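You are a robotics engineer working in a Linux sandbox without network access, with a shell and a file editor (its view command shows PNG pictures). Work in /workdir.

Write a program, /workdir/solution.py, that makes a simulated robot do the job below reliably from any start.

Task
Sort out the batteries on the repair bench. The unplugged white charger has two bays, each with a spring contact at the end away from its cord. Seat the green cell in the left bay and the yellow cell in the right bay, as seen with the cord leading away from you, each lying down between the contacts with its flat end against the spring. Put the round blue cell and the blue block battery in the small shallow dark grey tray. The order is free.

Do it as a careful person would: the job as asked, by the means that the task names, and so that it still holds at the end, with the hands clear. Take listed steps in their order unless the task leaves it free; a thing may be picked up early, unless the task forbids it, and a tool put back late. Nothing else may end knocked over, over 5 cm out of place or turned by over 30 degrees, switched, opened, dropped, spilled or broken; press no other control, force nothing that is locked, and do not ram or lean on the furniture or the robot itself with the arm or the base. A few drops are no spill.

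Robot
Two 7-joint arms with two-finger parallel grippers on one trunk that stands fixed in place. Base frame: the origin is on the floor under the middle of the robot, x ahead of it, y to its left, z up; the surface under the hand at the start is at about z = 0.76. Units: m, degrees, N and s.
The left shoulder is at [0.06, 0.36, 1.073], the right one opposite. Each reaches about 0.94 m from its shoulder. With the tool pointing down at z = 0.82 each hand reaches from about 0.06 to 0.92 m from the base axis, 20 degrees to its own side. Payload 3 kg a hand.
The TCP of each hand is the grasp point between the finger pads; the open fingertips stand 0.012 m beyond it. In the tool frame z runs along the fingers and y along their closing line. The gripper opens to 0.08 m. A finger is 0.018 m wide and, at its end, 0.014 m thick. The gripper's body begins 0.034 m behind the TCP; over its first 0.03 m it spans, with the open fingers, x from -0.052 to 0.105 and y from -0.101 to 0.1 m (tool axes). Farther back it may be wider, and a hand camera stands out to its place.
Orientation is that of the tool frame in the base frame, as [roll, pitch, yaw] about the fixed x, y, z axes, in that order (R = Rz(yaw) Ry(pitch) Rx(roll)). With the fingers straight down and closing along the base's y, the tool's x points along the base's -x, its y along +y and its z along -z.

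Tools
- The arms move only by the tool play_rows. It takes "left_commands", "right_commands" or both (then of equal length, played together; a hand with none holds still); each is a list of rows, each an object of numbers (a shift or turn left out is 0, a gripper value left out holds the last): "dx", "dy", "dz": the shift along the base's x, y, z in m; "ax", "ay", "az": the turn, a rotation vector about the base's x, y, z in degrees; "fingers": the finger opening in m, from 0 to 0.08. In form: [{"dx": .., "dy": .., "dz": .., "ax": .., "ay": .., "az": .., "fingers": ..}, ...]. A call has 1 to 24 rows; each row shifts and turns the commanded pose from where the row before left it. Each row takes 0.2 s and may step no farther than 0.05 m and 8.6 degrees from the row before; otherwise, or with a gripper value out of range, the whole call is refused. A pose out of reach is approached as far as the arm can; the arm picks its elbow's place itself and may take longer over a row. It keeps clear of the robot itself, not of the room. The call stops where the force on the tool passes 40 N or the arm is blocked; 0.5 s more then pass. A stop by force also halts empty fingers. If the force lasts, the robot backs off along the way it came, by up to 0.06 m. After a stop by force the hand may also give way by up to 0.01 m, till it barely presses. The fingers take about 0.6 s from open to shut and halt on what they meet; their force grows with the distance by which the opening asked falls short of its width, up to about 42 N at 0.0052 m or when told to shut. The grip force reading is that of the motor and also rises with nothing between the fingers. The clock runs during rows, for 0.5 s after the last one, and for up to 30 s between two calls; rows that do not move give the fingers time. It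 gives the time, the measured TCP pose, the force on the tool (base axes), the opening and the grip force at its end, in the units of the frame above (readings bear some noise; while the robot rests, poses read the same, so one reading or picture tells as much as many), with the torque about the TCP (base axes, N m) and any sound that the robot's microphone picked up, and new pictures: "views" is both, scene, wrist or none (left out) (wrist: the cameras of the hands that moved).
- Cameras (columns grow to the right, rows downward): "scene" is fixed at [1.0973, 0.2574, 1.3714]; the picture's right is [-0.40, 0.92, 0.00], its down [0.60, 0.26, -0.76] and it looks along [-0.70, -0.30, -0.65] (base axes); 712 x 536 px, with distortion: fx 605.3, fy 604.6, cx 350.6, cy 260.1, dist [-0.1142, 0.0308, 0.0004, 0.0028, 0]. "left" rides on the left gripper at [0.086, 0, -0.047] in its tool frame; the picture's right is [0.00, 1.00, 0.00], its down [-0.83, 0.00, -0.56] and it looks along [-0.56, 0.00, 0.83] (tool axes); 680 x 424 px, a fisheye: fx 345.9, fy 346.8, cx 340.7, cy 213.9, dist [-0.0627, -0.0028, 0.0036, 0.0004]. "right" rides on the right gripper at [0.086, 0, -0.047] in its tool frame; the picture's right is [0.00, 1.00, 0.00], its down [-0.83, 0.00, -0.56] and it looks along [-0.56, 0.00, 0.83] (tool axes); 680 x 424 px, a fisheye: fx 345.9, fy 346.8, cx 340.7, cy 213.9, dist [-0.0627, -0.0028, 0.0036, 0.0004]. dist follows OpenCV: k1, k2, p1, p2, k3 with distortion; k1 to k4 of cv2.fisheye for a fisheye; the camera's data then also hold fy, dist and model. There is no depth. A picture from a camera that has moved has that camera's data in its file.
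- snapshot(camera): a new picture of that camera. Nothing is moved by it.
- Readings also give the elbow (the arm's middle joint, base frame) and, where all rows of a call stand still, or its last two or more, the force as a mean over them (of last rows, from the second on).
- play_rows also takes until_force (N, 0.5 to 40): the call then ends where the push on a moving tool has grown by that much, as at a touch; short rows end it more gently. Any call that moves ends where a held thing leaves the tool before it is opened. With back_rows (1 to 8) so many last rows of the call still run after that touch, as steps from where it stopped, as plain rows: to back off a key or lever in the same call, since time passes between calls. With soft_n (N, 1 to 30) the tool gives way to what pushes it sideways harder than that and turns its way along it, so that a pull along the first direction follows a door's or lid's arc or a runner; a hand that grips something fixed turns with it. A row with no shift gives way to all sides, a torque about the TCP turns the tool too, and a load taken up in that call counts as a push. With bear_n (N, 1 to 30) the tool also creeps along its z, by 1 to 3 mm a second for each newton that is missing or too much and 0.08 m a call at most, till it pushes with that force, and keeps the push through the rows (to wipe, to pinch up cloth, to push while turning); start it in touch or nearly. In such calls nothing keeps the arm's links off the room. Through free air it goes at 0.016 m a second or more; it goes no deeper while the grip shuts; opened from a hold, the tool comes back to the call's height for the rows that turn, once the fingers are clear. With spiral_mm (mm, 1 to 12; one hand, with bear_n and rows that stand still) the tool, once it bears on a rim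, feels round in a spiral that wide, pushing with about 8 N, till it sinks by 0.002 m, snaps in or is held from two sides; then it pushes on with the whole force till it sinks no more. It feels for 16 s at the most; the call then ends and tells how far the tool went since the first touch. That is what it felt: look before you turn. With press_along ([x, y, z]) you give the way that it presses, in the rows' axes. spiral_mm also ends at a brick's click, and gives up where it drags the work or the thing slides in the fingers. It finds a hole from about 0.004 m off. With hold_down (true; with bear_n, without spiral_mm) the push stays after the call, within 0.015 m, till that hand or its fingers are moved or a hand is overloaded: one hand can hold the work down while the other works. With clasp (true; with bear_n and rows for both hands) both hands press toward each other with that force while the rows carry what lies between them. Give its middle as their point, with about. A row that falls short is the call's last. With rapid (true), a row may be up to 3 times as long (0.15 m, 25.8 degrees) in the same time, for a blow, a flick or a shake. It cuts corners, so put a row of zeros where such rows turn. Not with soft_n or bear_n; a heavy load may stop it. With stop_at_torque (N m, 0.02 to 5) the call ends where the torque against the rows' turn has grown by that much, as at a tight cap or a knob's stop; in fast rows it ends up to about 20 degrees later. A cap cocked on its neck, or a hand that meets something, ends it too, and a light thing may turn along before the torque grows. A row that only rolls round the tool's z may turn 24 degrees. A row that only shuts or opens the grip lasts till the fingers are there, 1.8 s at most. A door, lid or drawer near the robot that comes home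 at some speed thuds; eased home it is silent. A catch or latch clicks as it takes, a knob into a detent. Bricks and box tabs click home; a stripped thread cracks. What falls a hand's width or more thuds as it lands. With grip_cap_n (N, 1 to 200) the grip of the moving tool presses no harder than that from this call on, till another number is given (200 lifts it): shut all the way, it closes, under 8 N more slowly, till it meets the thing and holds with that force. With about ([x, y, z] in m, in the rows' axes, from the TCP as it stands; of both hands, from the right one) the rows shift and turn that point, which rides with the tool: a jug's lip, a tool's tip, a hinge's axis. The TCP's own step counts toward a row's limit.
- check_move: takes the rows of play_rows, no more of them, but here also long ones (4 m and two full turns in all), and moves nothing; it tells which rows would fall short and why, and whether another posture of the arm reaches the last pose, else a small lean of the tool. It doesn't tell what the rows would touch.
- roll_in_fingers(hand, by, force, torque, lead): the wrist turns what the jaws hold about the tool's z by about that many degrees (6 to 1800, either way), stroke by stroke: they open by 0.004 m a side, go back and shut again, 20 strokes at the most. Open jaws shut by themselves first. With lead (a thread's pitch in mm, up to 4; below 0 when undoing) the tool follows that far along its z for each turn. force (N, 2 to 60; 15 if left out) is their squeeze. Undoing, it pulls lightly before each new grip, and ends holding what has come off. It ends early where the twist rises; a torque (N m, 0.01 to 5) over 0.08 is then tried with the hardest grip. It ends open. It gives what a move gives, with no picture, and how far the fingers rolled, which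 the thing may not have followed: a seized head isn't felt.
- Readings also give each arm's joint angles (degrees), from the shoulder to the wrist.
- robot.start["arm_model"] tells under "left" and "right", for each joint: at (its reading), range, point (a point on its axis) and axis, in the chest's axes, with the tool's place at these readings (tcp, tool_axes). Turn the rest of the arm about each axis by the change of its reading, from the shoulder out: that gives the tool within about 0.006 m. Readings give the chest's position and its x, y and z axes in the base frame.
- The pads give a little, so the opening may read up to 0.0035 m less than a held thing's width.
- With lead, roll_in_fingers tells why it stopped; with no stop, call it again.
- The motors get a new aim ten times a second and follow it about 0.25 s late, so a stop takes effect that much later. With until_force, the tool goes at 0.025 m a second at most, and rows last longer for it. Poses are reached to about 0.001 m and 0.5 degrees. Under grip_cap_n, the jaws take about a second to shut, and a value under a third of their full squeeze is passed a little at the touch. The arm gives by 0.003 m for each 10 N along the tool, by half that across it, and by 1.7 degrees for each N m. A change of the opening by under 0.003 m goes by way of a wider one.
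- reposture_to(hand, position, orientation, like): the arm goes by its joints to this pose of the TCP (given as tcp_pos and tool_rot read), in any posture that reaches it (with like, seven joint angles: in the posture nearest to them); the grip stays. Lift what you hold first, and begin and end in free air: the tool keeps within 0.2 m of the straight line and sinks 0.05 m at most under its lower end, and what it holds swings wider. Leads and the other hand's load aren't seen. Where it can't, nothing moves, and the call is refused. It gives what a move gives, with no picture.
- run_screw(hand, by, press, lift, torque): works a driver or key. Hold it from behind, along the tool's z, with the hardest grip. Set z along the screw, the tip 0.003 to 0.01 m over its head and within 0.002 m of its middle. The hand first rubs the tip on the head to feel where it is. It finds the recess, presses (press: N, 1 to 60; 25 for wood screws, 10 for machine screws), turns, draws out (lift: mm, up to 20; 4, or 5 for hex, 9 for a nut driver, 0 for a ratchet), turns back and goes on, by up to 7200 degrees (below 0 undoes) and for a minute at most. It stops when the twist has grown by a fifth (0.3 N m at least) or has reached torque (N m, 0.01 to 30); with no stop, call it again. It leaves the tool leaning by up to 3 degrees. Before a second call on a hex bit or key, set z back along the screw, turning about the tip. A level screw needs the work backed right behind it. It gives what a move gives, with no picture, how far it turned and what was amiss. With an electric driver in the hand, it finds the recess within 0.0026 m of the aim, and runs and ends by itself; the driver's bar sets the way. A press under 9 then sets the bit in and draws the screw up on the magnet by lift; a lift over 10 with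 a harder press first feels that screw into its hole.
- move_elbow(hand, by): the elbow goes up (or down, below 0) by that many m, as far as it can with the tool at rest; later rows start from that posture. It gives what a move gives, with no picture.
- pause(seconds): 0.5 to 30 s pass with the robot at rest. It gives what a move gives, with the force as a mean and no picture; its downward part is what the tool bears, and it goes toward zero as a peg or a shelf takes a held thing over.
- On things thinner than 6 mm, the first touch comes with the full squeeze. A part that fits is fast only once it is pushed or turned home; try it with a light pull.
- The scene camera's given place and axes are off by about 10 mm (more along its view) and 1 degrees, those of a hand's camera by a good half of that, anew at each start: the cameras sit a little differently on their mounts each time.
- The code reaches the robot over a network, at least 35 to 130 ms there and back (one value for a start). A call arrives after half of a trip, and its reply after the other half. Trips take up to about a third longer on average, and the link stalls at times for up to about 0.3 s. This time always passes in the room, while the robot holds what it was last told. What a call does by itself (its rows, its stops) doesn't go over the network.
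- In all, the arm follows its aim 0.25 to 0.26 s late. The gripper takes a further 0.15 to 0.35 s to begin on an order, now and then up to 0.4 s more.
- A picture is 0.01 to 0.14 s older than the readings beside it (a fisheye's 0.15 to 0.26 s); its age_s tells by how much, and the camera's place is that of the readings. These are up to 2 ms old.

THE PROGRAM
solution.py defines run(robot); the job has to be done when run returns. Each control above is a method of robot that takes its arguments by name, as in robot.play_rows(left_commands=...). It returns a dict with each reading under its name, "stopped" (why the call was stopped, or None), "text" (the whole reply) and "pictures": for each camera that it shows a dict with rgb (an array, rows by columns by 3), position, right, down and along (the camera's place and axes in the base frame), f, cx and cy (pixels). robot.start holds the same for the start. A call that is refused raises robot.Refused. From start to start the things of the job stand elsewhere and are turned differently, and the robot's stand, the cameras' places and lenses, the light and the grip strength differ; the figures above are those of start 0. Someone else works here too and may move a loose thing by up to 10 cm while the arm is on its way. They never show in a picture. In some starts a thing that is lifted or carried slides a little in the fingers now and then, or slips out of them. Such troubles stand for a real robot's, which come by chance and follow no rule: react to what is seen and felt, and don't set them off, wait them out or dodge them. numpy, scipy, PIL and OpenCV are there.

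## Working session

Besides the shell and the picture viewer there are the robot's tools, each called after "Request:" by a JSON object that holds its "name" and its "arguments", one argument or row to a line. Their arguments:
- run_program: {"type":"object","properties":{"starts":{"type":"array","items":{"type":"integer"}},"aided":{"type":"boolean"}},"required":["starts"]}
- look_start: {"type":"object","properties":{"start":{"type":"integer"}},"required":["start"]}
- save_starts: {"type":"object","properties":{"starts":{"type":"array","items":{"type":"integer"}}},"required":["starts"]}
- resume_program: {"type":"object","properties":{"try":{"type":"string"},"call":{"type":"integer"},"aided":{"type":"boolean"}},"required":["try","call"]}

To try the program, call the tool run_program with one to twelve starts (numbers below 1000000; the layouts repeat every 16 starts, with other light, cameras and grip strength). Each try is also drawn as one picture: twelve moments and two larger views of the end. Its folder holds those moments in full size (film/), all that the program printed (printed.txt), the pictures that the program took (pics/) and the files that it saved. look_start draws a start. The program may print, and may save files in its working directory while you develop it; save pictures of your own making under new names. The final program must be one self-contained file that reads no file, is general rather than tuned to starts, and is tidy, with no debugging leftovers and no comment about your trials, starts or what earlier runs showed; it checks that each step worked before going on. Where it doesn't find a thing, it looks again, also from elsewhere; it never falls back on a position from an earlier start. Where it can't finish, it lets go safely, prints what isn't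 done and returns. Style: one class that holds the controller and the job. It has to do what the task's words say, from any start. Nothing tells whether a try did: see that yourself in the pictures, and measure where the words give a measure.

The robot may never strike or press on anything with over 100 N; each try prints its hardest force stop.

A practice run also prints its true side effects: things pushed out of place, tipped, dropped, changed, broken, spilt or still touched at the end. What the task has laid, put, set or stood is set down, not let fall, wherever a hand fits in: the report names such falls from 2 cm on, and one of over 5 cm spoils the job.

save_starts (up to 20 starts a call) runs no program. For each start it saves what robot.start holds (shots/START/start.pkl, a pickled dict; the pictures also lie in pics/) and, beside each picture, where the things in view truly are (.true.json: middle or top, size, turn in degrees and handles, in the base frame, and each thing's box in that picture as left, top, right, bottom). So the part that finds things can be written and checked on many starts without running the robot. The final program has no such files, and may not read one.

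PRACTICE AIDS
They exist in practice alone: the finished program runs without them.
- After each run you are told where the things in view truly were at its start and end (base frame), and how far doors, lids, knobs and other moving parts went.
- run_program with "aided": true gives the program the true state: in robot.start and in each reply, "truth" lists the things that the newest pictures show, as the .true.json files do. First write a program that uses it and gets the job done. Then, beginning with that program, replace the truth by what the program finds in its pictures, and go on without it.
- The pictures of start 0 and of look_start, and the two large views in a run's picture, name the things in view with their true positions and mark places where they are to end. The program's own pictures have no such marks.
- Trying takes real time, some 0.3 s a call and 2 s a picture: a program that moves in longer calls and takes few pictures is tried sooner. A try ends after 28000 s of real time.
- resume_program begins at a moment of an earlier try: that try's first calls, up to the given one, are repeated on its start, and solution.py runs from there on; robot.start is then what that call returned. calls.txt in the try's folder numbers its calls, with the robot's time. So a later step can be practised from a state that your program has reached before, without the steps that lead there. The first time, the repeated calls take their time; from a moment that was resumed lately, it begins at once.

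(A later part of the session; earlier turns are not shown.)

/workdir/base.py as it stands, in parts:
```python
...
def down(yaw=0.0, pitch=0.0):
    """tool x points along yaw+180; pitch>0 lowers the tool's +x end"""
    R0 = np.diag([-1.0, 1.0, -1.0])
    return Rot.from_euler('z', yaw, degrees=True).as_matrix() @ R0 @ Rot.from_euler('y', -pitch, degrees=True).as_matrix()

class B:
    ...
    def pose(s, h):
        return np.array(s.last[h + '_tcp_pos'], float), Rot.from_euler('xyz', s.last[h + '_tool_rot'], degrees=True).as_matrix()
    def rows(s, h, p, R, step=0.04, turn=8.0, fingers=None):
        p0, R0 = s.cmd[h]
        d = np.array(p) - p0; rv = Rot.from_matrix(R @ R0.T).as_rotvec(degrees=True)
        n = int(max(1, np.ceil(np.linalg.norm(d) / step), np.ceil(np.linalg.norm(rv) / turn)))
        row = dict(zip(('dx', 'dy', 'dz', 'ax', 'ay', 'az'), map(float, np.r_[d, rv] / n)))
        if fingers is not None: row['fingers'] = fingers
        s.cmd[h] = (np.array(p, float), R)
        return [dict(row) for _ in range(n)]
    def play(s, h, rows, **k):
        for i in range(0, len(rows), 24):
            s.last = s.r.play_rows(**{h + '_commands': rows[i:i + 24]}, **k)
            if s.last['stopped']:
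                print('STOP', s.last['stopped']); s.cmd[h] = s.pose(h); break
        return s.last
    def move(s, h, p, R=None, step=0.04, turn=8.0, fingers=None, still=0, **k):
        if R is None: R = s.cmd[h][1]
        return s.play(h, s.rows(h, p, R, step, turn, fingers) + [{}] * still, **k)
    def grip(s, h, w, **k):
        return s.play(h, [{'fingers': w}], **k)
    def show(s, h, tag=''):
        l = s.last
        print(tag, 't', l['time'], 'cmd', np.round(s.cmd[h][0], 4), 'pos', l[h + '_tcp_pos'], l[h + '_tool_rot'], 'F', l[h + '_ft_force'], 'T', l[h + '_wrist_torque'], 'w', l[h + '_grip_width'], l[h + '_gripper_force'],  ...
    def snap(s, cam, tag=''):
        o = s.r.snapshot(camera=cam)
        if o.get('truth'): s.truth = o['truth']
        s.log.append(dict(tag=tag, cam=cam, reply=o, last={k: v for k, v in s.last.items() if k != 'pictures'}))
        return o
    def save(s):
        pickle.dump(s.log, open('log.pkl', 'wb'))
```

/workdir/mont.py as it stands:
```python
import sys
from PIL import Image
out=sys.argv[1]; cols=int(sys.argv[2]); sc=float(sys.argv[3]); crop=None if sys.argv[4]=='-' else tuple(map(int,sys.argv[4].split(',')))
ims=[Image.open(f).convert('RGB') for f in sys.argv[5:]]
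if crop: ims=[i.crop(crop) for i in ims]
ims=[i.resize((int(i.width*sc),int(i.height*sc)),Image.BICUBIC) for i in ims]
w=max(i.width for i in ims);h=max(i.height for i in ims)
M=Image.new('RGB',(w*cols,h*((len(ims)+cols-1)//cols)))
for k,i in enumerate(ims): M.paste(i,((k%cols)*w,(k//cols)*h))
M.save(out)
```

View /workdir/v/a.png

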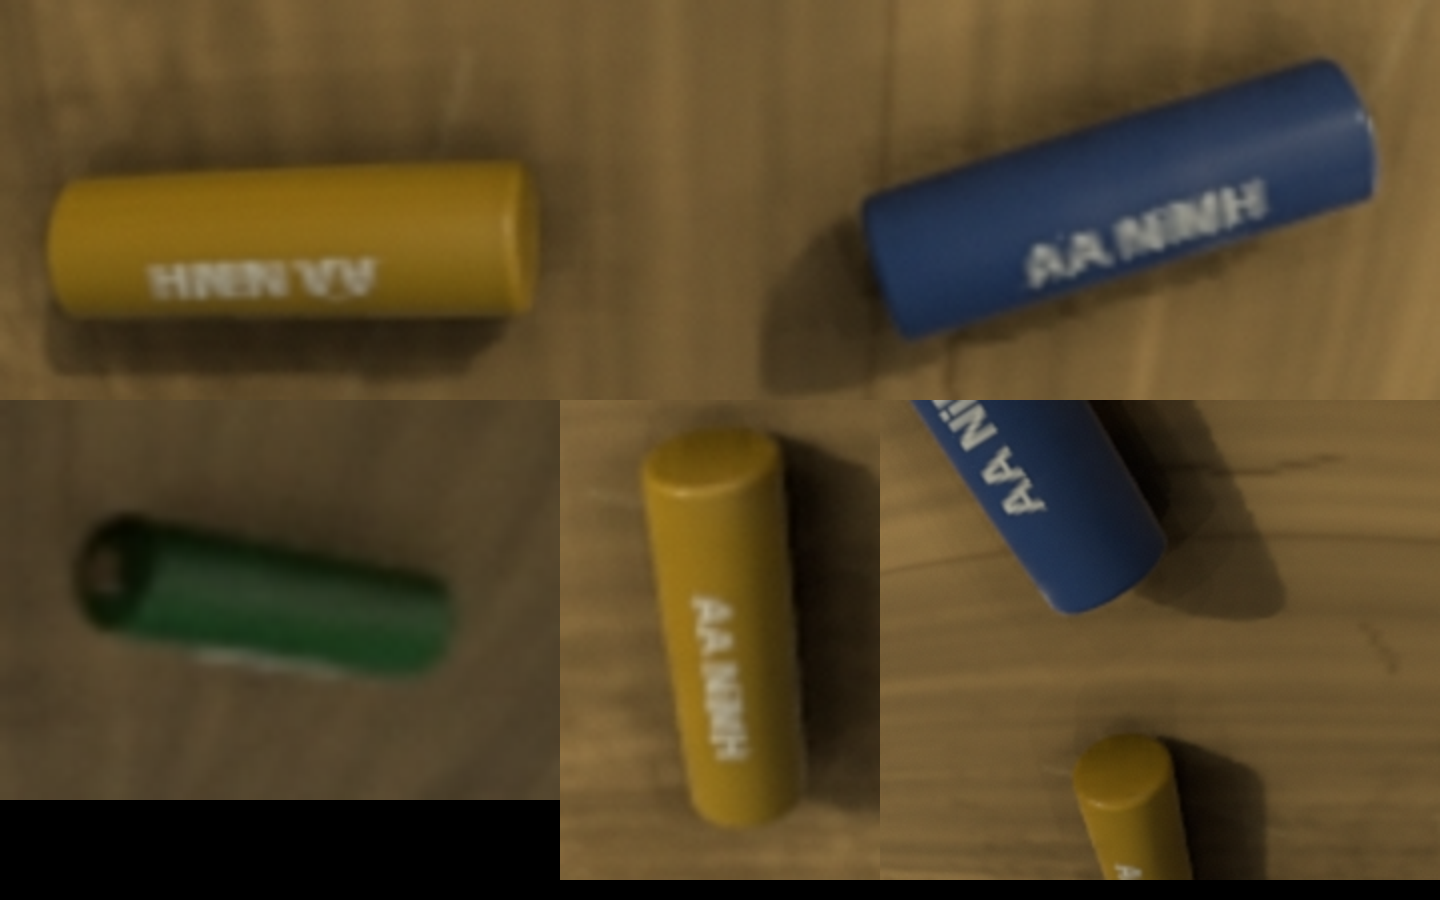

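View /workdir/v/b.png

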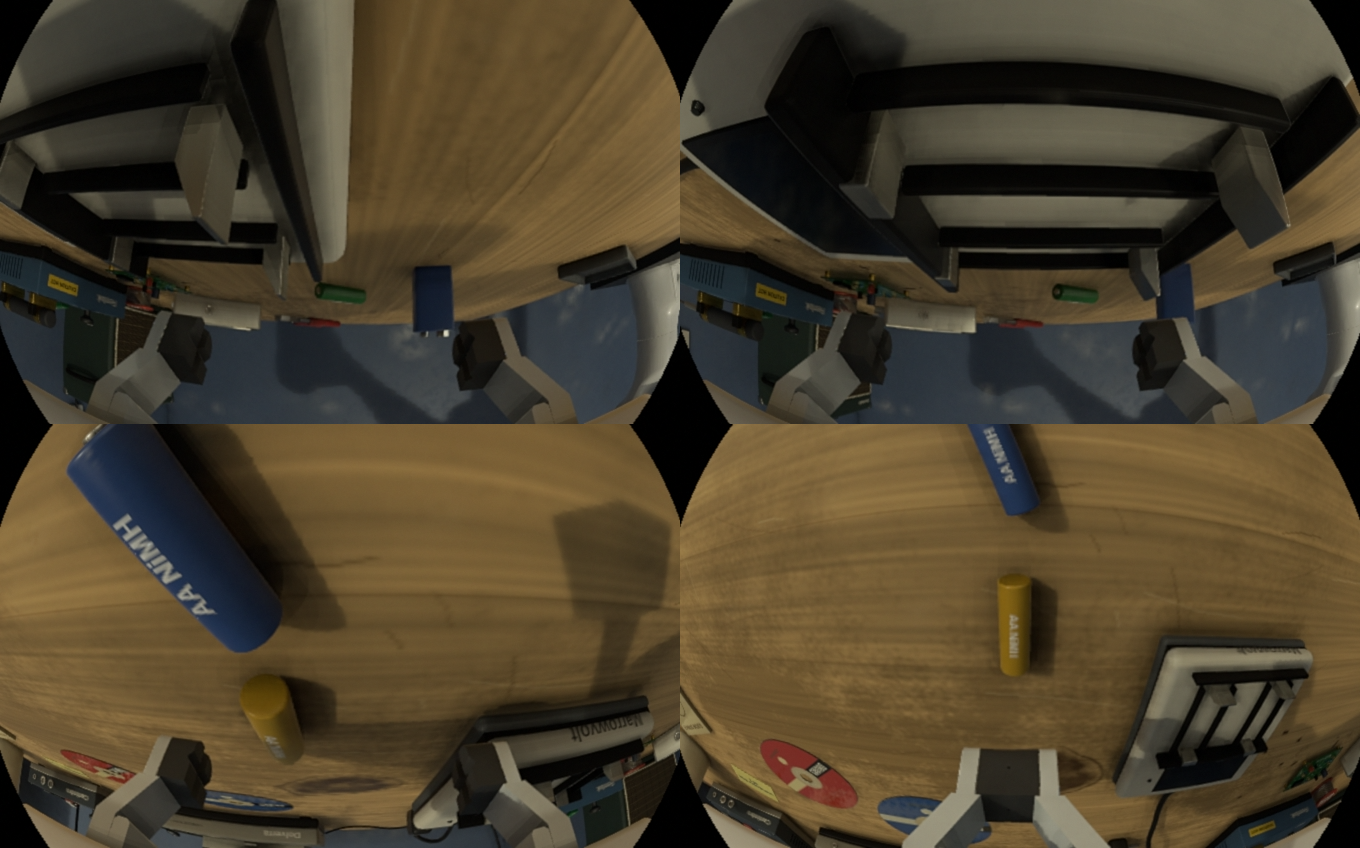

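```bash
cd /workdir && python3 - <<'E'
s=open('base.py').read()
s=s.replace("p0, R0 = s.cmd[h]","p0, R0 = s.pose(h)")
s=s.replace("""            if s.last['stopped']:
                print('STOP', s.last['stopped']); s.cmd[h] = s.pose(h); break""","""            if s.last.get('truth'): s.truth = s.last['truth']
            ex = {k: v for k, v in s.last.items() if k not in s.r.start}
            if ex: print('   EXTRA', ex)
            if s.last['stopped']:
                print('STOP', s.last['stopped']); break""")
s=s.replace(", 'q', l[h + '_joint angles'])",", 'q4', l[h + '_joint angles'][3])")
s+='''    def fine(s, h, p, R=None, **k):
        s.move(h, p, R, **k)
        for _ in range(2):
            if np.linalg.norm(s.pose(h)[0] - p) < 0.0005: break
            s.move(h, p, R)
    def things(s, name):
        return [t for t in s.truth if t['name'] == name]
    def tell(s, near):
        c = min(s.things('rechargeable cell'), key=lambda t: np.linalg.norm(np.array(t['centre']) - near))
        print('      cell', c['centre'], c['yaw'], c['tilt'], c['foot_top_z'], 'spr', [t['now'] for t in s.truth if 'spring' in t['name']], 'chg', [(t['centre'], t['yaw']) for t in s.things('battery charger')])
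'''
open('base.py','w').write(s)
E
cat > e2.py <<'E'

def run(robot):
    b = B(robot)
    h = 'right'
    for rows in ([dict(dx=0.1,dy=0.2,dz=-0.2),dict(az=170),dict(az=100),dict(az=-170)],[dict(dx=0.16,dy=0.28,dz=-0.2),dict(ay=-20)],[dict(dz=-0.1)],[dict(dx=-0.14,dy=0.5)]):
        t=time.time(); o=robot.check_move(right_commands=rows); print({k:v for k,v in o.items() if k not in('truth',)}, time.time()-t)
    C=np.array([0.758,-0.05,0.79])
    for yaw,pitch,d,off in ((0,0,0.07,0),(0,0,0.12,0.03),(-50,0,0.06,0),(-90,0,0.05,0),(-90,5,0.035,-0.02),(50,0,0.06,0),(90,0,0.05,0),(90,10,0.035,0.02),(90,10,0.035,-0.02),(135,0,0.05,0),(180,-10,0.06,0),(180,-25,0.06,0),(90,0,0.1,0),(0,15,0.045,0)):
        R=down(yaw,pitch)
        b.move(h, C+[0,0,d]+off*R[:,1], R, still=2); b.snap(h,'cal')
    b.move(h,[0.71,-0.18,0.86],down(0,12),fingers=0.035,still=2); b.snap(h)
    R=down(0,12); c=np.array([0.71,-0.18,0.767]); depth=0.0082
    b.fine(h,c-R[:,2]*depth+[0,0,0.025],R); b.show(h); b.snap(h)
    b.fine(h,c-R[:,2]*depth,R,step=0.01); b.show(h); b.snap(h)
    b.grip(h,0.0); b.show(h,'grip'); b.tell(c)
    b.move(h,c+[0,0,0.07],R,still=2); b.show(h); b.snap(h,'held'); b.tell(c)
    R2=down(0,27)
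    def tcp(flat,tilt):
        R=down(0,12+tilt); a=np.radians(tilt)
        return np.array(flat)+0.025*np.array([np.cos(a),0,np.sin(a)])-R[:,2]*depth,R
    b.fine(h,*tcp([0.739,-0.075,0.82],15),still=2); b.show(h); b.snap(h,'above'); b.tell(b.pose(h)[0])
    b.fine(h,*tcp([0.739,-0.075,0.796],15),step=0.006); b.show(h); b.snap(h); b.tell(b.pose(h)[0])
    for i in range(10):
        b.play(h,[dict(dx=-0.001),{},{},{}]); b.show(h); b.tell(b.pose(h)[0])
    b.snap(h);b.snap('scene')
    for t in (10,5,0):
        b.move(h,*tcp([0.729,-0.075,0.796],t),still=3); b.show(h,'rot'); b.tell(b.pose(h)[0])
    b.play(h,[dict(dz=-0.001)]*6,until_force=5); b.show(h,'down'); b.tell(b.pose(h)[0]); b.snap(h)
    b.grip(h,0.024); b.show(h,'open'); b.tell(b.pose(h)[0])
    p=b.pose(h)[0]
    b.move(h,p+[0,0,0.05],still=2); b.snap(h,'after'); b.tell(p)
    b.save()
E
cat base.py e2.py > solution.py
```

```text
(no output)
```

Request:
{"name": "run_program", "arguments": {
  "starts": [0],
  "aided": true
}}

```text
start 0: the program ran to its end; ended at 69 s after 73 calls; force stops 0; side effects: none; picture: runs/003_start0/film.png
truly, at the start (base frame, m): rechargeable cell middle [0.717, 0.187, 0.767], turned -129.0 degrees; left charger bay top [0.758, -0.025, 0.786], turned -90.0 degrees; rechargeable cell middle [0.71, -0.18, 0.767], turned -90.0 degrees; right charger bay top [0.758, -0.075, 0.786], turned -90.0 degrees; rechargeable cell middle [0.632, -0.185, 0.767], turned 111.0 degrees; cell tray top [0.477, 0.128, 0.764], turned -35.0 degrees; block battery middle [0.654, 0.119, 0.784], turned -179.0 degrees; right spring contact middle [0.733, -0.075, 0.793], slid to -0.0 (shut 0.0, open 0.005); cell tray middle [0.477, 0.128, 0.766], turned -35.0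 degrees; left spring contact middle [0.733, -0.025, 0.793], slid to -0.0 (shut 0.0, open 0.005); battery charger middle [0.78, -0.05, 0.779], turned -90.0 degrees; lesson disc middle [0.895, -0.395, 0.761], turned -50.0 degrees; music disc middle [0.95, -0.265, 0.761], turned -90.0 degrees; tool drawer middle [0.58, 0.285, 0.623], slid to 0.0 (shut 0.0, open 0.32); lead drawer middle [0.58, -0.385, 0.623], slid to 0.0 (shut 0.0, open 0.32); pliers middle [0.774, 0.525, 0.768], turned -62.0 degrees
truly, at the end (base frame, m): rechargeable cell middle [0.717, 0.187, 0.767], turned -129.0 degrees; left charger bay top [0.758, -0.025, 0.786], turned -90.0 degrees; rechargeable cell middle [0.752, -0.248, 0.767], turned 20.0 degrees; right charger bay top [0.758, -0.075, 0.786], turned -90.0 degrees; rechargeable cell middle [0.632, -0.185, 0.767], turned 111.0 degrees; cell tray top [0.477, 0.128, 0.764], turned -35.0 degrees; block battery middle [0.654, 0.119, 0.784], turned -179.0 degrees; right spring contact middle [0.733, -0.075, 0.793], slid to -0.0 (shut 0.0, open 0.005); left spring contact middle [0.733, -0.025, 0.793], slid to -0.0 (shut 0.0, open 0.005); battery charger middle [0.78, -0.05, 0.779], turned -90.0 degrees; battery charger cord middle [0.979, -0.049, 0.784]; battery charger plug middle [1.007, -0.063, 0.777], turned 69.0 degrees; music disc middle [0.95, -0.265, 0.761], turned -90.0 degrees; cell tray middle [0.477, 0.128, 0.766], turned -35.0 degrees; pedal circuit board middle [0.915, 0.2, 0.77], turned -86.0 degrees; lesson disc middle [0.895, -0.395, 0.761], turned -50.0 degrees
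truly, parts that move: right spring contact slides from 0 (shut) to 5 (open) mm: -0 at the start, -0 to -0 on the way, -0 at the end; left spring contact slides from 0 (shut) to 5 (open) mm: -0 at the start, -0 to -0 on the way, -0 at the end; tool drawer slides from 0 (shut) to 320 (open) mm: 0 at the start, 0 to 0 on the way, 0 at the end; lead drawer slides from 0 (shut) to 320 (open) mm: 0 at the start, 0 to 0 on the way, 0 at the end
ool's z of": [120.0, -270.0]}
rot t 62.0 cmd [ 0.7505 -0.075   0.8079] pos [0.7505, -0.0743, 0.8084] [-179.9, 22.0, 179.7] F [-0.5, -0.4, -0.5] T [-0.03, 0.01, -0.01] w 0.0 32.2 q4 93.0
      cell [0.632, -0.185, 0.767] 111.0 0 [0.76, 0.774] spr [-0.0, -0.0] chg [([0.78, -0.05, 0.779], -90.0)]
   EXTRA {'left_mean force': [-0.01, 0.31, 0.03], 'right_mean force': [0.09, -0.02, 0.07], "right joints allow a turn about the tool's z of": [120.0, -270.0]}
rot t 63.4 cmd [ 0.7515 -0.075   0.806 ] pos [0.7515, -0.0754, 0.8054] [-180.0, 17.1, -179.9] F [0.2, 0.9, -0.2] T [-0.01, -0.03, 0.04] w 0.0 32.5 q4 89.5
      cell [0.632, -0.185, 0.767] 111.0 0 [0.76, 0.774] spr [-0.0, -0.0] chg [([0.78, -0.05, 0.779], -90.0)]
   EXTRA {'left_mean force': [-0.01, -0.05, -0.33], 'right_mean force': [-0.18, 0.7, 1.08], "right joints allow a turn about the tool's z of": [120.0, -260.0]}
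rot t 64.7 cmd [ 0.7523 -0.075   0.804 ] pos [0.7524, -0.0748, 0.8049] [179.9, 11.9, -180.0] F [0.1, 1.1, 0.3] T [0.0, -0.03, -0.04] w 0.0 31.6 q4 85.1
      cell [0.632, -0.185, 0.767] 111.0 0 [0.76, 0.774] spr [-0.0, -0.0] chg [([0.78, -0.05, 0.779], -90.0)]
   EXTRA {"right joints allow a turn about the tool's z of": [120.0, -260.0], 'stopped in row 4 (right hand)': "the force on the tool changed by as much as was asked; the commanded pose now lies on the row's line, as far along as the tool got"}
STOP stopped in row 4 (right hand): the force on the tool changed by as much as was asked; the commanded pose now lies on the row's line, as far along as the tool got
down t 66.1 cmd [ 0.7523 -0.075   0.804 ] pos [0.7524, -0.0749, 0.8049] [179.9, 11.8, -180.0] F [0.6, -0.5, 1.5] T [0.02, 0.0, 0.0] w 0.0 32.1 q4 85.1
      cell [0.632, -0.185, 0.767] 111.0 0 [0.76, 0.774] spr [-0.0, -0.0] chg [([0.78, -0.05, 0.779], -90.0)]
   EXTRA {'left_mean force': [0.13, 0.16, 0.04], 'right_mean force': [0.01, 0.29, 0.66], "right joints allow a turn about the tool's z of": [120.0, -260.0]}
open t 67.3 cmd [ 0.7523 -0.075   0.804 ] pos [0.7523, -0.0748, 0.805] [179.9, 11.8, -180.0] F [0.8, 1.1, 0.8] T [-0.01, -0.01, 0.0] w 0.0237 0.1 q4 85.1
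      cell [0.632, -0.185, 0.767] 111.0 0 [0.76, 0.774] spr [-0.0, -0.0] chg [([0.78, -0.05, 0.779], -90.0)]
   EXTRA {'left_mean force': [-0.21, -0.01, -0.06], 'right_mean force': [0.08, 0.03, 0.54], "right joints allow a turn about the tool's z of": [120.0, -260.0]}
      cell [0.632, -0.185, 0.767] 111.0 0 [0.76, 0.774] spr [-0.0, -0.0] chg [([0.78, -0.05, 0.779], -90.0)]
```

```bash
cd /workdir && grep -v EXTRA runs/003_start0/printed.txt | cut -c1-1300 | head -12; grep -i reach runs/003_start0/printed.txt | grep EXTRA| cut -c1-400; P=runs/003_start0/pics; ls $P | grep png | tr '\n' ' '; python3 mont.py v/a.png 4 0.5 - $(ls $P/*right.png | sed -n 2,21p)
```

```text
{'stopped': None, 'text': 'right hand would fall short: row 3 (row 3: joint 7 at its end (1 is at the shoulder); short by 0.0 m and 10.0 degrees; another posture of the arm reaches the last pose)', 'right hand would fall short': 'row 3 (row 3: joint 7 at its end (1 is at the shoulder); short by 0.0 m and 10.0 degrees; another posture of the arm reaches the last pose)', 'pictures': {}} 1.1821177005767822
{'stopped': None, 'text': 'right hand would fall short: row 1, 2 (row 1: the arm is stretched; short by 0.048 m and 0.0 degrees; another posture of the arm reaches the last pose)', 'right hand would fall short': 'row 1, 2 (row 1: the arm is stretched; short by 0.048 m and 0.0 degrees; another posture of the arm reaches the last pose)', 'pictures': {}} 0.3155934810638428
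{'stopped': None, 'text': 'every row is in reach', 'every row is in reach': '', 'pictures': {}} 0.10239458084106445
{'stopped': None, 'text': 'right hand would fall short: row 1 (row 1: the arm would meet the other arm; short by 0.083 m and 0.0 degrees; no clear posture reaches the last pose from here; it does with the tool turned by [30.0, 0.0, 0.0] degrees about the base axes)', 'right hand would fall short': 'row 1 (row 1: the arm would meet the other arm; short by 0.083 m and 0.0 degrees; no clear posture reaches the last pose from here; it does with the tool turned by [30.0, 0.0, 0.0] degrees about the base axes)', 'pictures': {}} 0.5051343441009521
 t 35.8 cmd [ 0.7083 -0.18    0.8   ] pos [0.7086, -0.1801, 0.7995] [-179.8, 12.0, 179.8] F [0.1, 0.1, 0.6] T [0.01, -0.01, 0.03] w 0.0351 0.1 q4 106.5
 t 38.5 cmd [ 0.7083 -0.18    0.775 ] pos [0.7082, -0.1804, 0.7746] [-179.8, 12.0, -179.6] F [0.1, 0.1, -0.6] T [0.0, 0.02, -0.02] w 0.0351 0.0 q4 105.5
grip t 39.7 cmd [ 0.7083 -0.18    0.775 ] pos [0.7082, -0.1804, 0.7746] [-179.8, 12.0, -179.6] F [-1.7, 0.1, -0.5] T [0.03, 0.02, -0.02] w 0.0 31.5 q4 105.5
      cell [0.632, -0.185, 0.767] 111.0 0 [0.76, 0.774] spr [-0.0, -0.0] chg [([0.78, -0.05, 0.779], -90.0)]
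 t 41.0 cmd [ 0.71  -0.18   0.837] pos [0.7099, -0.1803, 0.8373] [179.5, 12.2, 179.7] F [-0.8, -0.3, -0.4] T [-0.02, 0.02, 0.02] w 0.0 32.2 q4 107.7
      cell [0.632, -0.185, 0.767] 111.0 0 [0.76, 0.774] spr [-0.0, -0.0] chg [([0.78, -0.05, 0.779], -90.0)]
 t 44.1 cmd [ 0.7594 -0.075   0.8338] pos [0.7593, -0.0745, 0.8332] [-179.9, 27.0, -180.0] F [-0.2, 0.7, 0.4] T [0.0, -0.01, 0.03] w 0.0 31.7 q4 94.7
      cell [0.632, -0.185, 0.767] 111.0 0 [0.76, 0.774] spr [-0.0, -0.0] chg [([0.78, -0.05, 0.779], -90.0)]
000_left.png 000_right.png 000_scene.png 006_right.png 008_right.png 011_right.png 013_right.png 015_right.png 018_right.png 020_right.png 022_right.png 024_right.png 027_right.png 029_right.png 031_right.png 034_right.png 036_right.png 039_right.png 043_right.png 048_right.png 051_right.png 056_right.png 060_right.png 074_right.png 075_scene.png 081_right.png 084_right.png 
```

View /workdir/v/a.png

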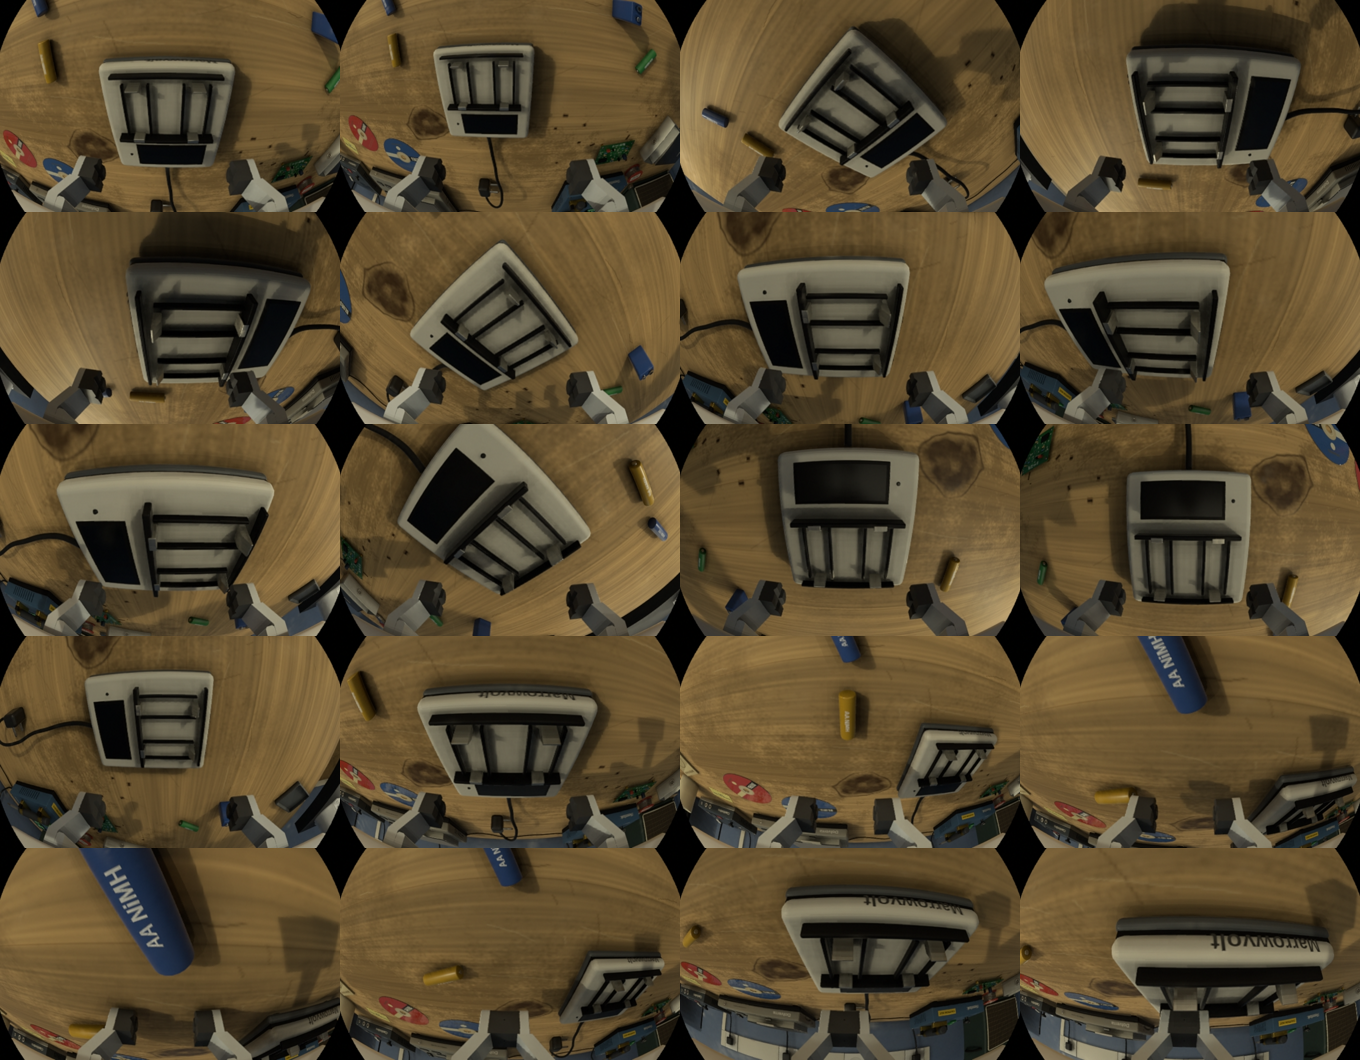

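```bash
cd /workdir && cp runs/003_start0/log.pkl cal0.pkl && cp runs/002_start0/log.pkl cal0b.pkl && cat > cam0.py <<'E'
import numpy as np, cv2, pickle
from scipy.spatial.transform import Rotation as Rot
class View:
    def __init__(s,p,corr=np.zeros(6)):
        s.p=p; s.rgb=p['rgb']; s.set(corr)
    def set(s,c):
        p=s.p; R=np.array([p['right'],p['down'],p['along']],float).T
        u,_,v=np.linalg.svd(R); R=u@v
        s.pos=np.array(p['position'])+R@c[:3]; s.R=R@Rot.from_rotvec(c[3:6]).as_matrix()
        s.di=c[6:] if len(c)>6 else np.zeros(4)
    def proj(s,P):
        p=s.p; q=(np.asarray(P)-s.pos)@s.R; r=np.hypot(q[...,0],q[...,1])+1e-12
        t=np.arctan2(r,q[...,2]); k=p['dist']; t2=t*t
        td=t*(1+t2*(k[0]+s.di[3]+t2*(k[1]+t2*(k[2]+t2*k[3]))))*(1+s.di[0])
        return np.stack([p['f']*td*q[...,0]/r+p['cx']+s.di[1],p['fy']*td*q[...,1]/r+p['cy']+s.di[2]],-1)
E
python3 - <<'E'
from cam0 import *
L=pickle.load(open('cal0.pkl','rb'))
V=[View(l['reply']['pictures']['right']) for l in L]
print({k:v for k,v in V[0].p.items() if k!='rgb'}, cv2.__version__)
out=[]
for i,z in((0,0.786),(6,0.786),(11,0.786),(0,0.797),(6,0.797),(11,0.797)):
    xs=0.758+np.arange(95,-55,-1/3)/1000; ys=-0.05+np.arange(75,-75,-1/3)/1000
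    X,Y=np.meshgrid(xs,ys,indexing='ij'); uv=V[i].proj(np.stack([X,Y,X*0+z],-1)).astype(np.float32)
    im=cv2.remap(V[i].rgb,uv[...,0],uv[...,1],cv2.INTER_CUBIC); im=(255*(im/255.)**0.5).astype(np.uint8)
    for k in range(15,450,30):
        im[k,::4]=(0,255,255); im[::4,k]=(0,255,255)
    im[285,:]=(255,0,0); im[:,225]=(255,0,0)
    out.append(im)
cv2.imwrite('v/a.png',np.vstack([np.hstack(out[:3]),np.hstack(out[3:])])[...,::-1])
E
```

```text
Traceback (most recent call last):
  File "<stdin>", line 3, in <module>
KeyError: 'right'
```

View /workdir/v/a.png

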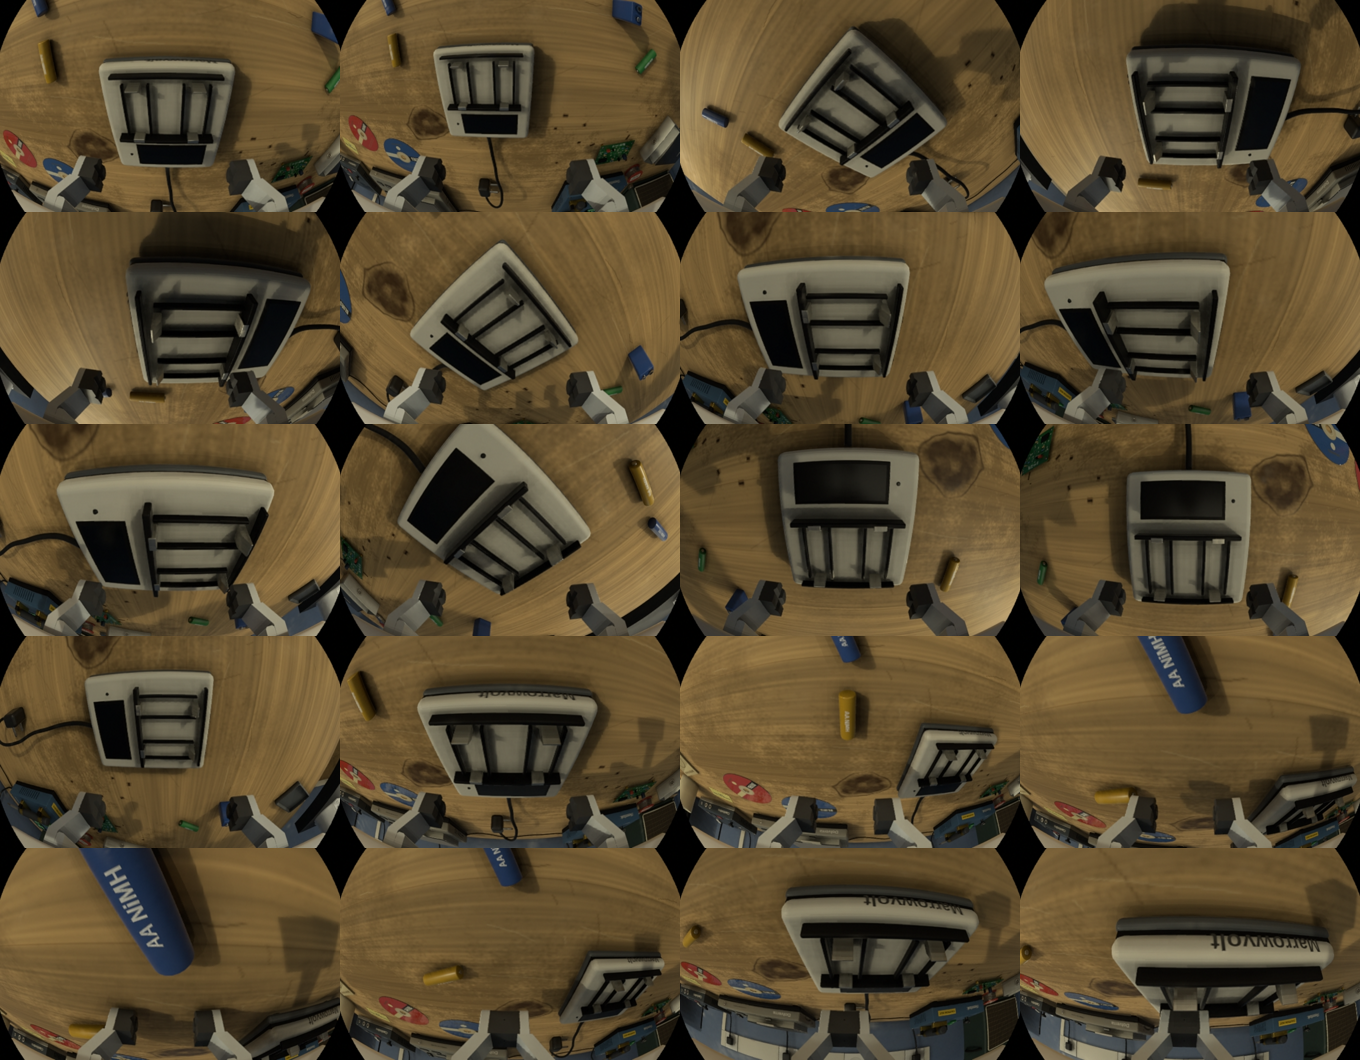

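```bash
cd /workdir && rm v/a.png; python3 - <<'E'
from cam0 import *
L=pickle.load(open('cal0.pkl','rb'))
V=[View(l['reply']['pictures']['right']) for l in L[:14]]
print({k:v for k,v in V[0].p.items() if k!='rgb'}, cv2.__version__)
out=[]
for i,z in((0,0.786),(6,0.786),(11,0.786),(0,0.797),(6,0.797),(11,0.797)):
    xs=0.758+np.arange(95,-55,-1/3)/1000; ys=-0.05+np.arange(75,-75,-1/3)/1000
    X,Y=np.meshgrid(xs,ys,indexing='ij'); uv=V[i].proj(np.stack([X,Y,X*0+z],-1)).astype(np.float32)
    im=cv2.remap(V[i].rgb,uv[...,0],uv[...,1],cv2.INTER_CUBIC); im=(255*(im/255.)**0.5).astype(np.uint8)
    for k in range(15,450,30):
        im[k,::4]=(0,255,255); im[::4,k]=(0,255,255)
    im[285,:]=(255,0,0); im[:,225]=(255,0,0)
    out.append(im)
cv2.imwrite('v/a.png',np.vstack([np.hstack(out[:3]),np.hstack(out[3:])])[...,::-1])
E
```

```text
{'position': array([ 0.6728, -0.0491,  0.9059]), 'right': array([1.e-03, 1.e+00, 1.e-04]), 'down': array([ 8.276e-01, -8.000e-04,  5.612e-01]), 'along': array([ 5.612e-01, -4.000e-04, -8.276e-01]), 'f': 345.9, 'cx': 340.7, 'cy': 213.9, 'fy': 346.8, 'dist': array([-0.0627, -0.0028,  0.0036,  0.0004]), 'model': 'fisheye', 'age_s': 0.219} 4.12.0
```

View /workdir/v/a.png

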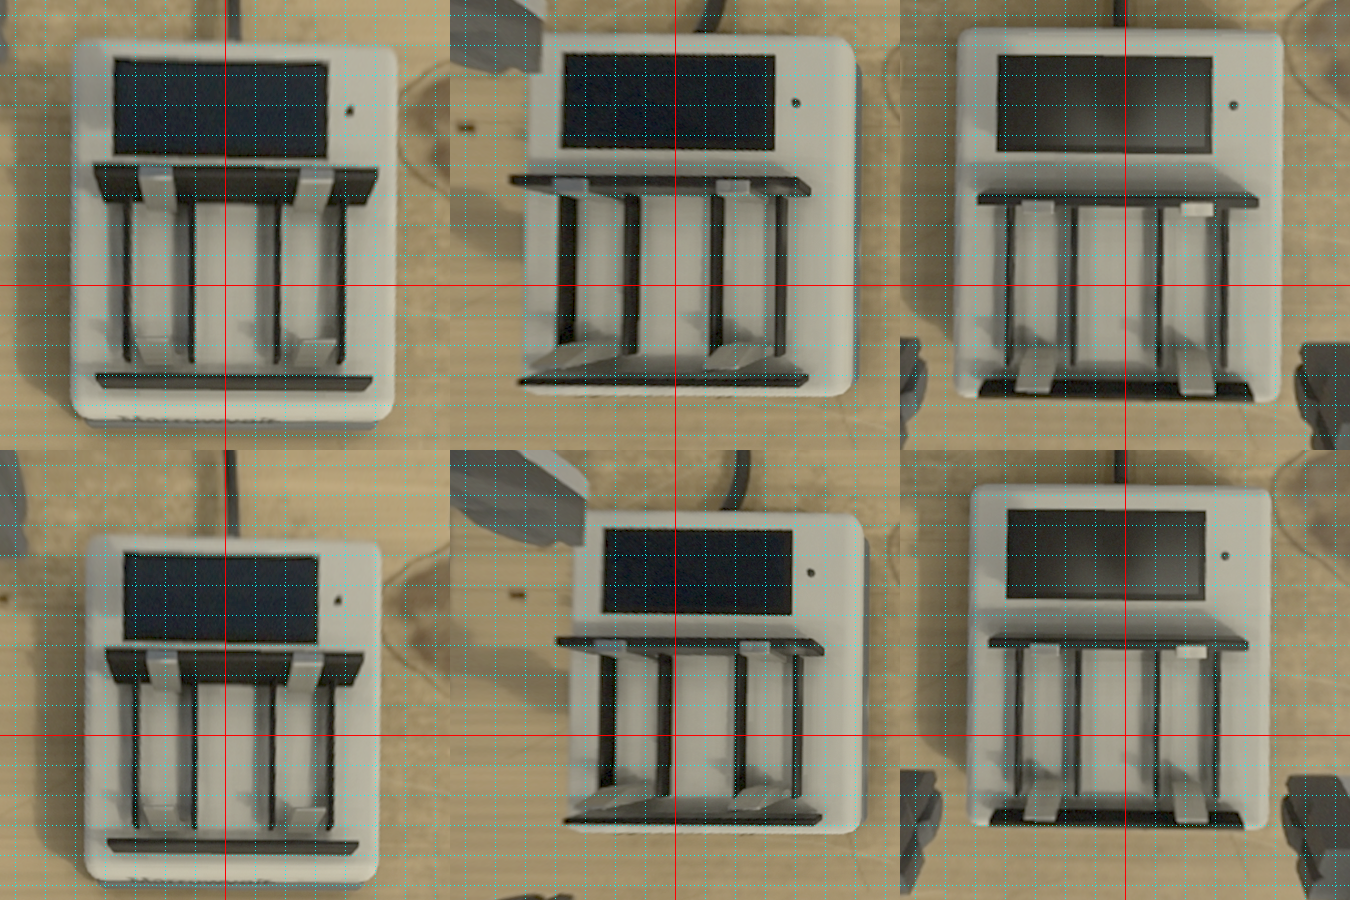

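```bash
cd /workdir && cat > fitgeo.py <<'E'
from cam0 import *
from scipy.optimize import least_squares
from scipy.ndimage import map_coordinates
import sys
L=pickle.load(open('cal0.pkl','rb'))
V=[View(l['reply']['pictures']['right']) for l in L[:14]]
G0=dict(sx0=44,sx1=76,sy0=-32,sy1=39,sh=0.4,fx0=27.5,fx1=30.5,fh=11,wy=43,bx0=-33,bx1=-30.5,bh=11,r0=13.5,r1=15.5,r2=34.5,r3=36.5,rh=4,rx0=-27)
names=list(G0)
def boxes(g):
    g=dict(zip(names,g))
    B=[[g['sx0'],g['sy0'],0,g['sx1'],g['sy1'],g['sh']],[g['fx0'],-g['wy'],0,g['fx1'],g['wy'],g['fh']],[g['bx0'],-g['wy'],0,g['bx1'],g['wy'],g['bh']]]
    for a,b in((g['r0'],g['r1']),(g['r2'],g['r3'])):
        B+=[[g['rx0'],a,0,g['fx0'],b,g['rh']],[g['rx0'],-b,0,g['fx0'],-a,g['rh']]]
    return np.array(B).reshape(-1,2,3)/1000
OCC=np.array([[23,y-6,0,28,y+6,13] for y in(25,-25)]+[[-28,y-6.5,0,-21,y+6.5,19] for y in(25,-25)]).reshape(-1,2,3)/1000
O=np.array([0.758,-0.05,0.786])
def hit(o,d,B):
    with np.errstate(all='ignore'):
        t=(B[None]-o)/d[:,None,None,:]
    a=t.min(2).max(2); b=t.max(2).min(2)
    return np.where((a<=b)&(b>0),a,np.inf).min(1)
def samples(v,B):
    o=v.pos-O; S=[]
    for bi,b in enumerate(B):
        for ax in range(3):
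            j,k=[(1,2),(0,2),(0,1)][ax]
            for sj in(0,1):
                for sk in(0,1):
                    vj=(o[j]-b[sj,j])*(2*sj-1)>0; vk=(o[k]-b[sk,k])*(2*sk-1)>0
                    if vj==vk: continue
                    n=int((b[1,ax]-b[0,ax])/0.002)
                    for t in (np.arange(n)+.5)/max(n,1):
                        f=np.zeros(3);f[ax]=t;f[j]=sj;f[k]=sk; out=np.zeros(3);out[j]=2*sj-1;out[k]=2*sk-1
                        S.append(np.r_[bi,f,np.eye(3)[ax],out])
    S=np.array(S); bi=S[:,0].astype(int); f=S[:,1:4]
    P=B[bi,0]*(1-f)+B[bi,1]*f
    N=np.cross(P-o,S[:,4:7]); N/=np.linalg.norm(N,axis=1)[:,None]; N*=np.sign((N*S[:,7:]).sum(1))[:,None]
    dist=np.linalg.norm(P-o,axis=1); ok=np.ones(len(P),bool)
    for px in(0.5,3.5):
        d=P+N*(dist*px/346)[:,None]-o
        q=o+d*(-o[2]/d[:,2])[:,None]
        ok&=np.isinf(hit(o,d,np.vstack([B,OCC])))&(q[:,0]>-0.039)&(q[:,0]<0.083)&(abs(q[:,1])<0.053)
    ok&=np.isinf(hit(o,P-N*(dist*2/346)[:,None]-o,OCC))
    uv=v.proj(P+O); t=v.proj(P+O+S[:,4:7]*1e-4)-uv; n=np.stack([t[:,1],-t[:,0]],1); n/=np.linalg.norm(n,axis=1)[:,None]
    n*=np.sign((n*(v.proj(P+O+N*1e-4)-uv)).sum(1))[:,None]
    ok&=(uv[:,1]>5)&(uv[:,1]<415)&~((uv[:,1]>305)&(abs(uv[:,0]-335)>110))
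    return bi[ok],f[ok],uv[ok],n[ok]
def search(v,uv,n,R):
    g=v.rgb.astype(np.float32).mean(2); s=np.arange(-R-2,R+2.01,0.25)
    t=np.stack([-n[:,1],n[:,0]],1); pr=0
    for k in(-1,0,1):
        q=uv[:,None]+s[None,:,None]*n[:,None]+k*t[:,None]
        pr=pr+map_coordinates(g,[q[...,1],q[...,0]],order=3,mode='nearest')/3
    d=pr[:,10:-6]-pr[:,6:-10]; s=s[8:-8]
    sc=d/(pr[:,:-16]+10)
    pk=np.zeros_like(d,bool); pk[:,1:-1]=(d[:,1:-1]>=d[:,2:])&(d[:,1:-1]>d[:,:-2])
    sc=np.where(pk,sc,0); i=np.clip(sc.argmax(1),1,len(s)-2); r=np.arange(len(i))
    a,b,c=d[r,i-1],d[r,i],d[r,i+1]
    return s[i]+0.25*np.clip(0.5*(a-c)/(a-2*b+c-1e-9),-1,1), sc[r,i]>0.15
x=np.r_[np.zeros(10),0,list(G0.values())]
free_intr=len(sys.argv)>1
for R in(12,8,4,2.5,2,2):
    D=[]
    for v in V:
        v.set(x[:10]); bi,f,uv,n=samples(v,boxes(x[11:])); s,ok=search(v,uv,n,R)
        D.append((bi[ok],f[ok],(uv+s[:,None]*n)[ok],n[ok]))
    def res(x,split=False):
        B=boxes(x[11:]); r=[]
        for v,(bi,f,m,n) in zip(V,D):
            v.set(x[:10]); r.append(((v.proj(B[bi,0]*(1-f)+B[bi,1]*f+O)-m)*n).sum(1)+x[10])
        if split: return r
        return np.concatenate(r+[(x[11:]-list(G0.values()))*(5 if R>5 else 0.1),x[6:10]*(0.01 if free_intr and R<4 else 1e6)])
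    x=least_squares(res,x,loss='soft_l1',f_scale=0.3,x_scale=np.r_[[1e-3]*3,[3e-3]*3,3e-3,1,1,3e-3,1,[1]*len(G0)]).x
    r=res(x,True); print(R,np.round([np.median(abs(a)) for a in r],2))
print('cam',np.round(x[:3]*1000,2),np.round(np.degrees(x[3:6]),2),np.round(x[6:11],4)); print({k:round(float(a),2) for k,a in zip(names,x[11:])})
np.save('corr0.npy',x[:10])
E
python3 fitgeo.py 1 | tail -3; python3 fitgeo.py
```

```text
2 [0.48 0.25 0.5  0.23 0.47 0.24 0.41 0.19 0.81 0.34 0.39 0.32 0.19 0.57]
cam [ 3.52  1.41 -2.47] [ 0.44  0.5  -0.55] [ 8.0000e-04  4.7313e+00 -6.1690e-01  4.9000e-03 -2.7170e-01]
{'sx0': 43.26, 'sx1': 77.06, 'sy0': -32.17, 'sy1': 41.46, 'sh': -0.07, 'fx0': 27.58, 'fx1': 31.22, 'fh': 10.16, 'wy': 44.4, 'bx0': -35.25, 'bx1': -32.53, 'bh': 7.11, 'r0': 13.09, 'r1': 15.33, 'r2': 34.5, 'r3': 36.75, 'rh': 4.16, 'rx0': -26.09}
12 [0.52 0.27 0.39 0.33 0.61 0.21 0.4  0.2  0.92 0.29 0.32 0.41 0.27 1.  ]
8 [0.49 0.29 0.43 0.33 0.61 0.25 0.41 0.22 0.91 0.34 0.34 0.39 0.23 0.86]
4 [0.48 0.29 0.46 0.29 0.62 0.23 0.42 0.22 0.86 0.33 0.34 0.38 0.22 0.75]
2.5 [0.52 0.28 0.51 0.26 0.53 0.2  0.41 0.22 0.84 0.31 0.36 0.32 0.2  0.64]
2 [0.51 0.27 0.51 0.26 0.49 0.21 0.42 0.2  0.83 0.32 0.36 0.32 0.2  0.58]
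2 [0.51 0.27 0.51 0.25 0.48 0.21 0.42 0.2  0.83 0.33 0.36 0.33 0.2  0.58]
cam [ 3.53  1.45 -2.1 ] [ 0.34 -0.3  -0.56] [ 0.      0.     -0.      0.     -0.2713]
{'sx0': 43.22, 'sx1': 77.03, 'sy0': -32.15, 'sy1': 41.44, 'sh': -0.03, 'fx0': 27.55, 'fx1': 31.19, 'fh': 10.13, 'wy': 44.35, 'bx0': -35.2, 'bx1': -32.49, 'bh': 7.13, 'r0': 13.08, 'r1': 15.31, 'r2': 34.46, 'r3': 36.7, 'rh': 4.16, 'rx0': -26.04}
```

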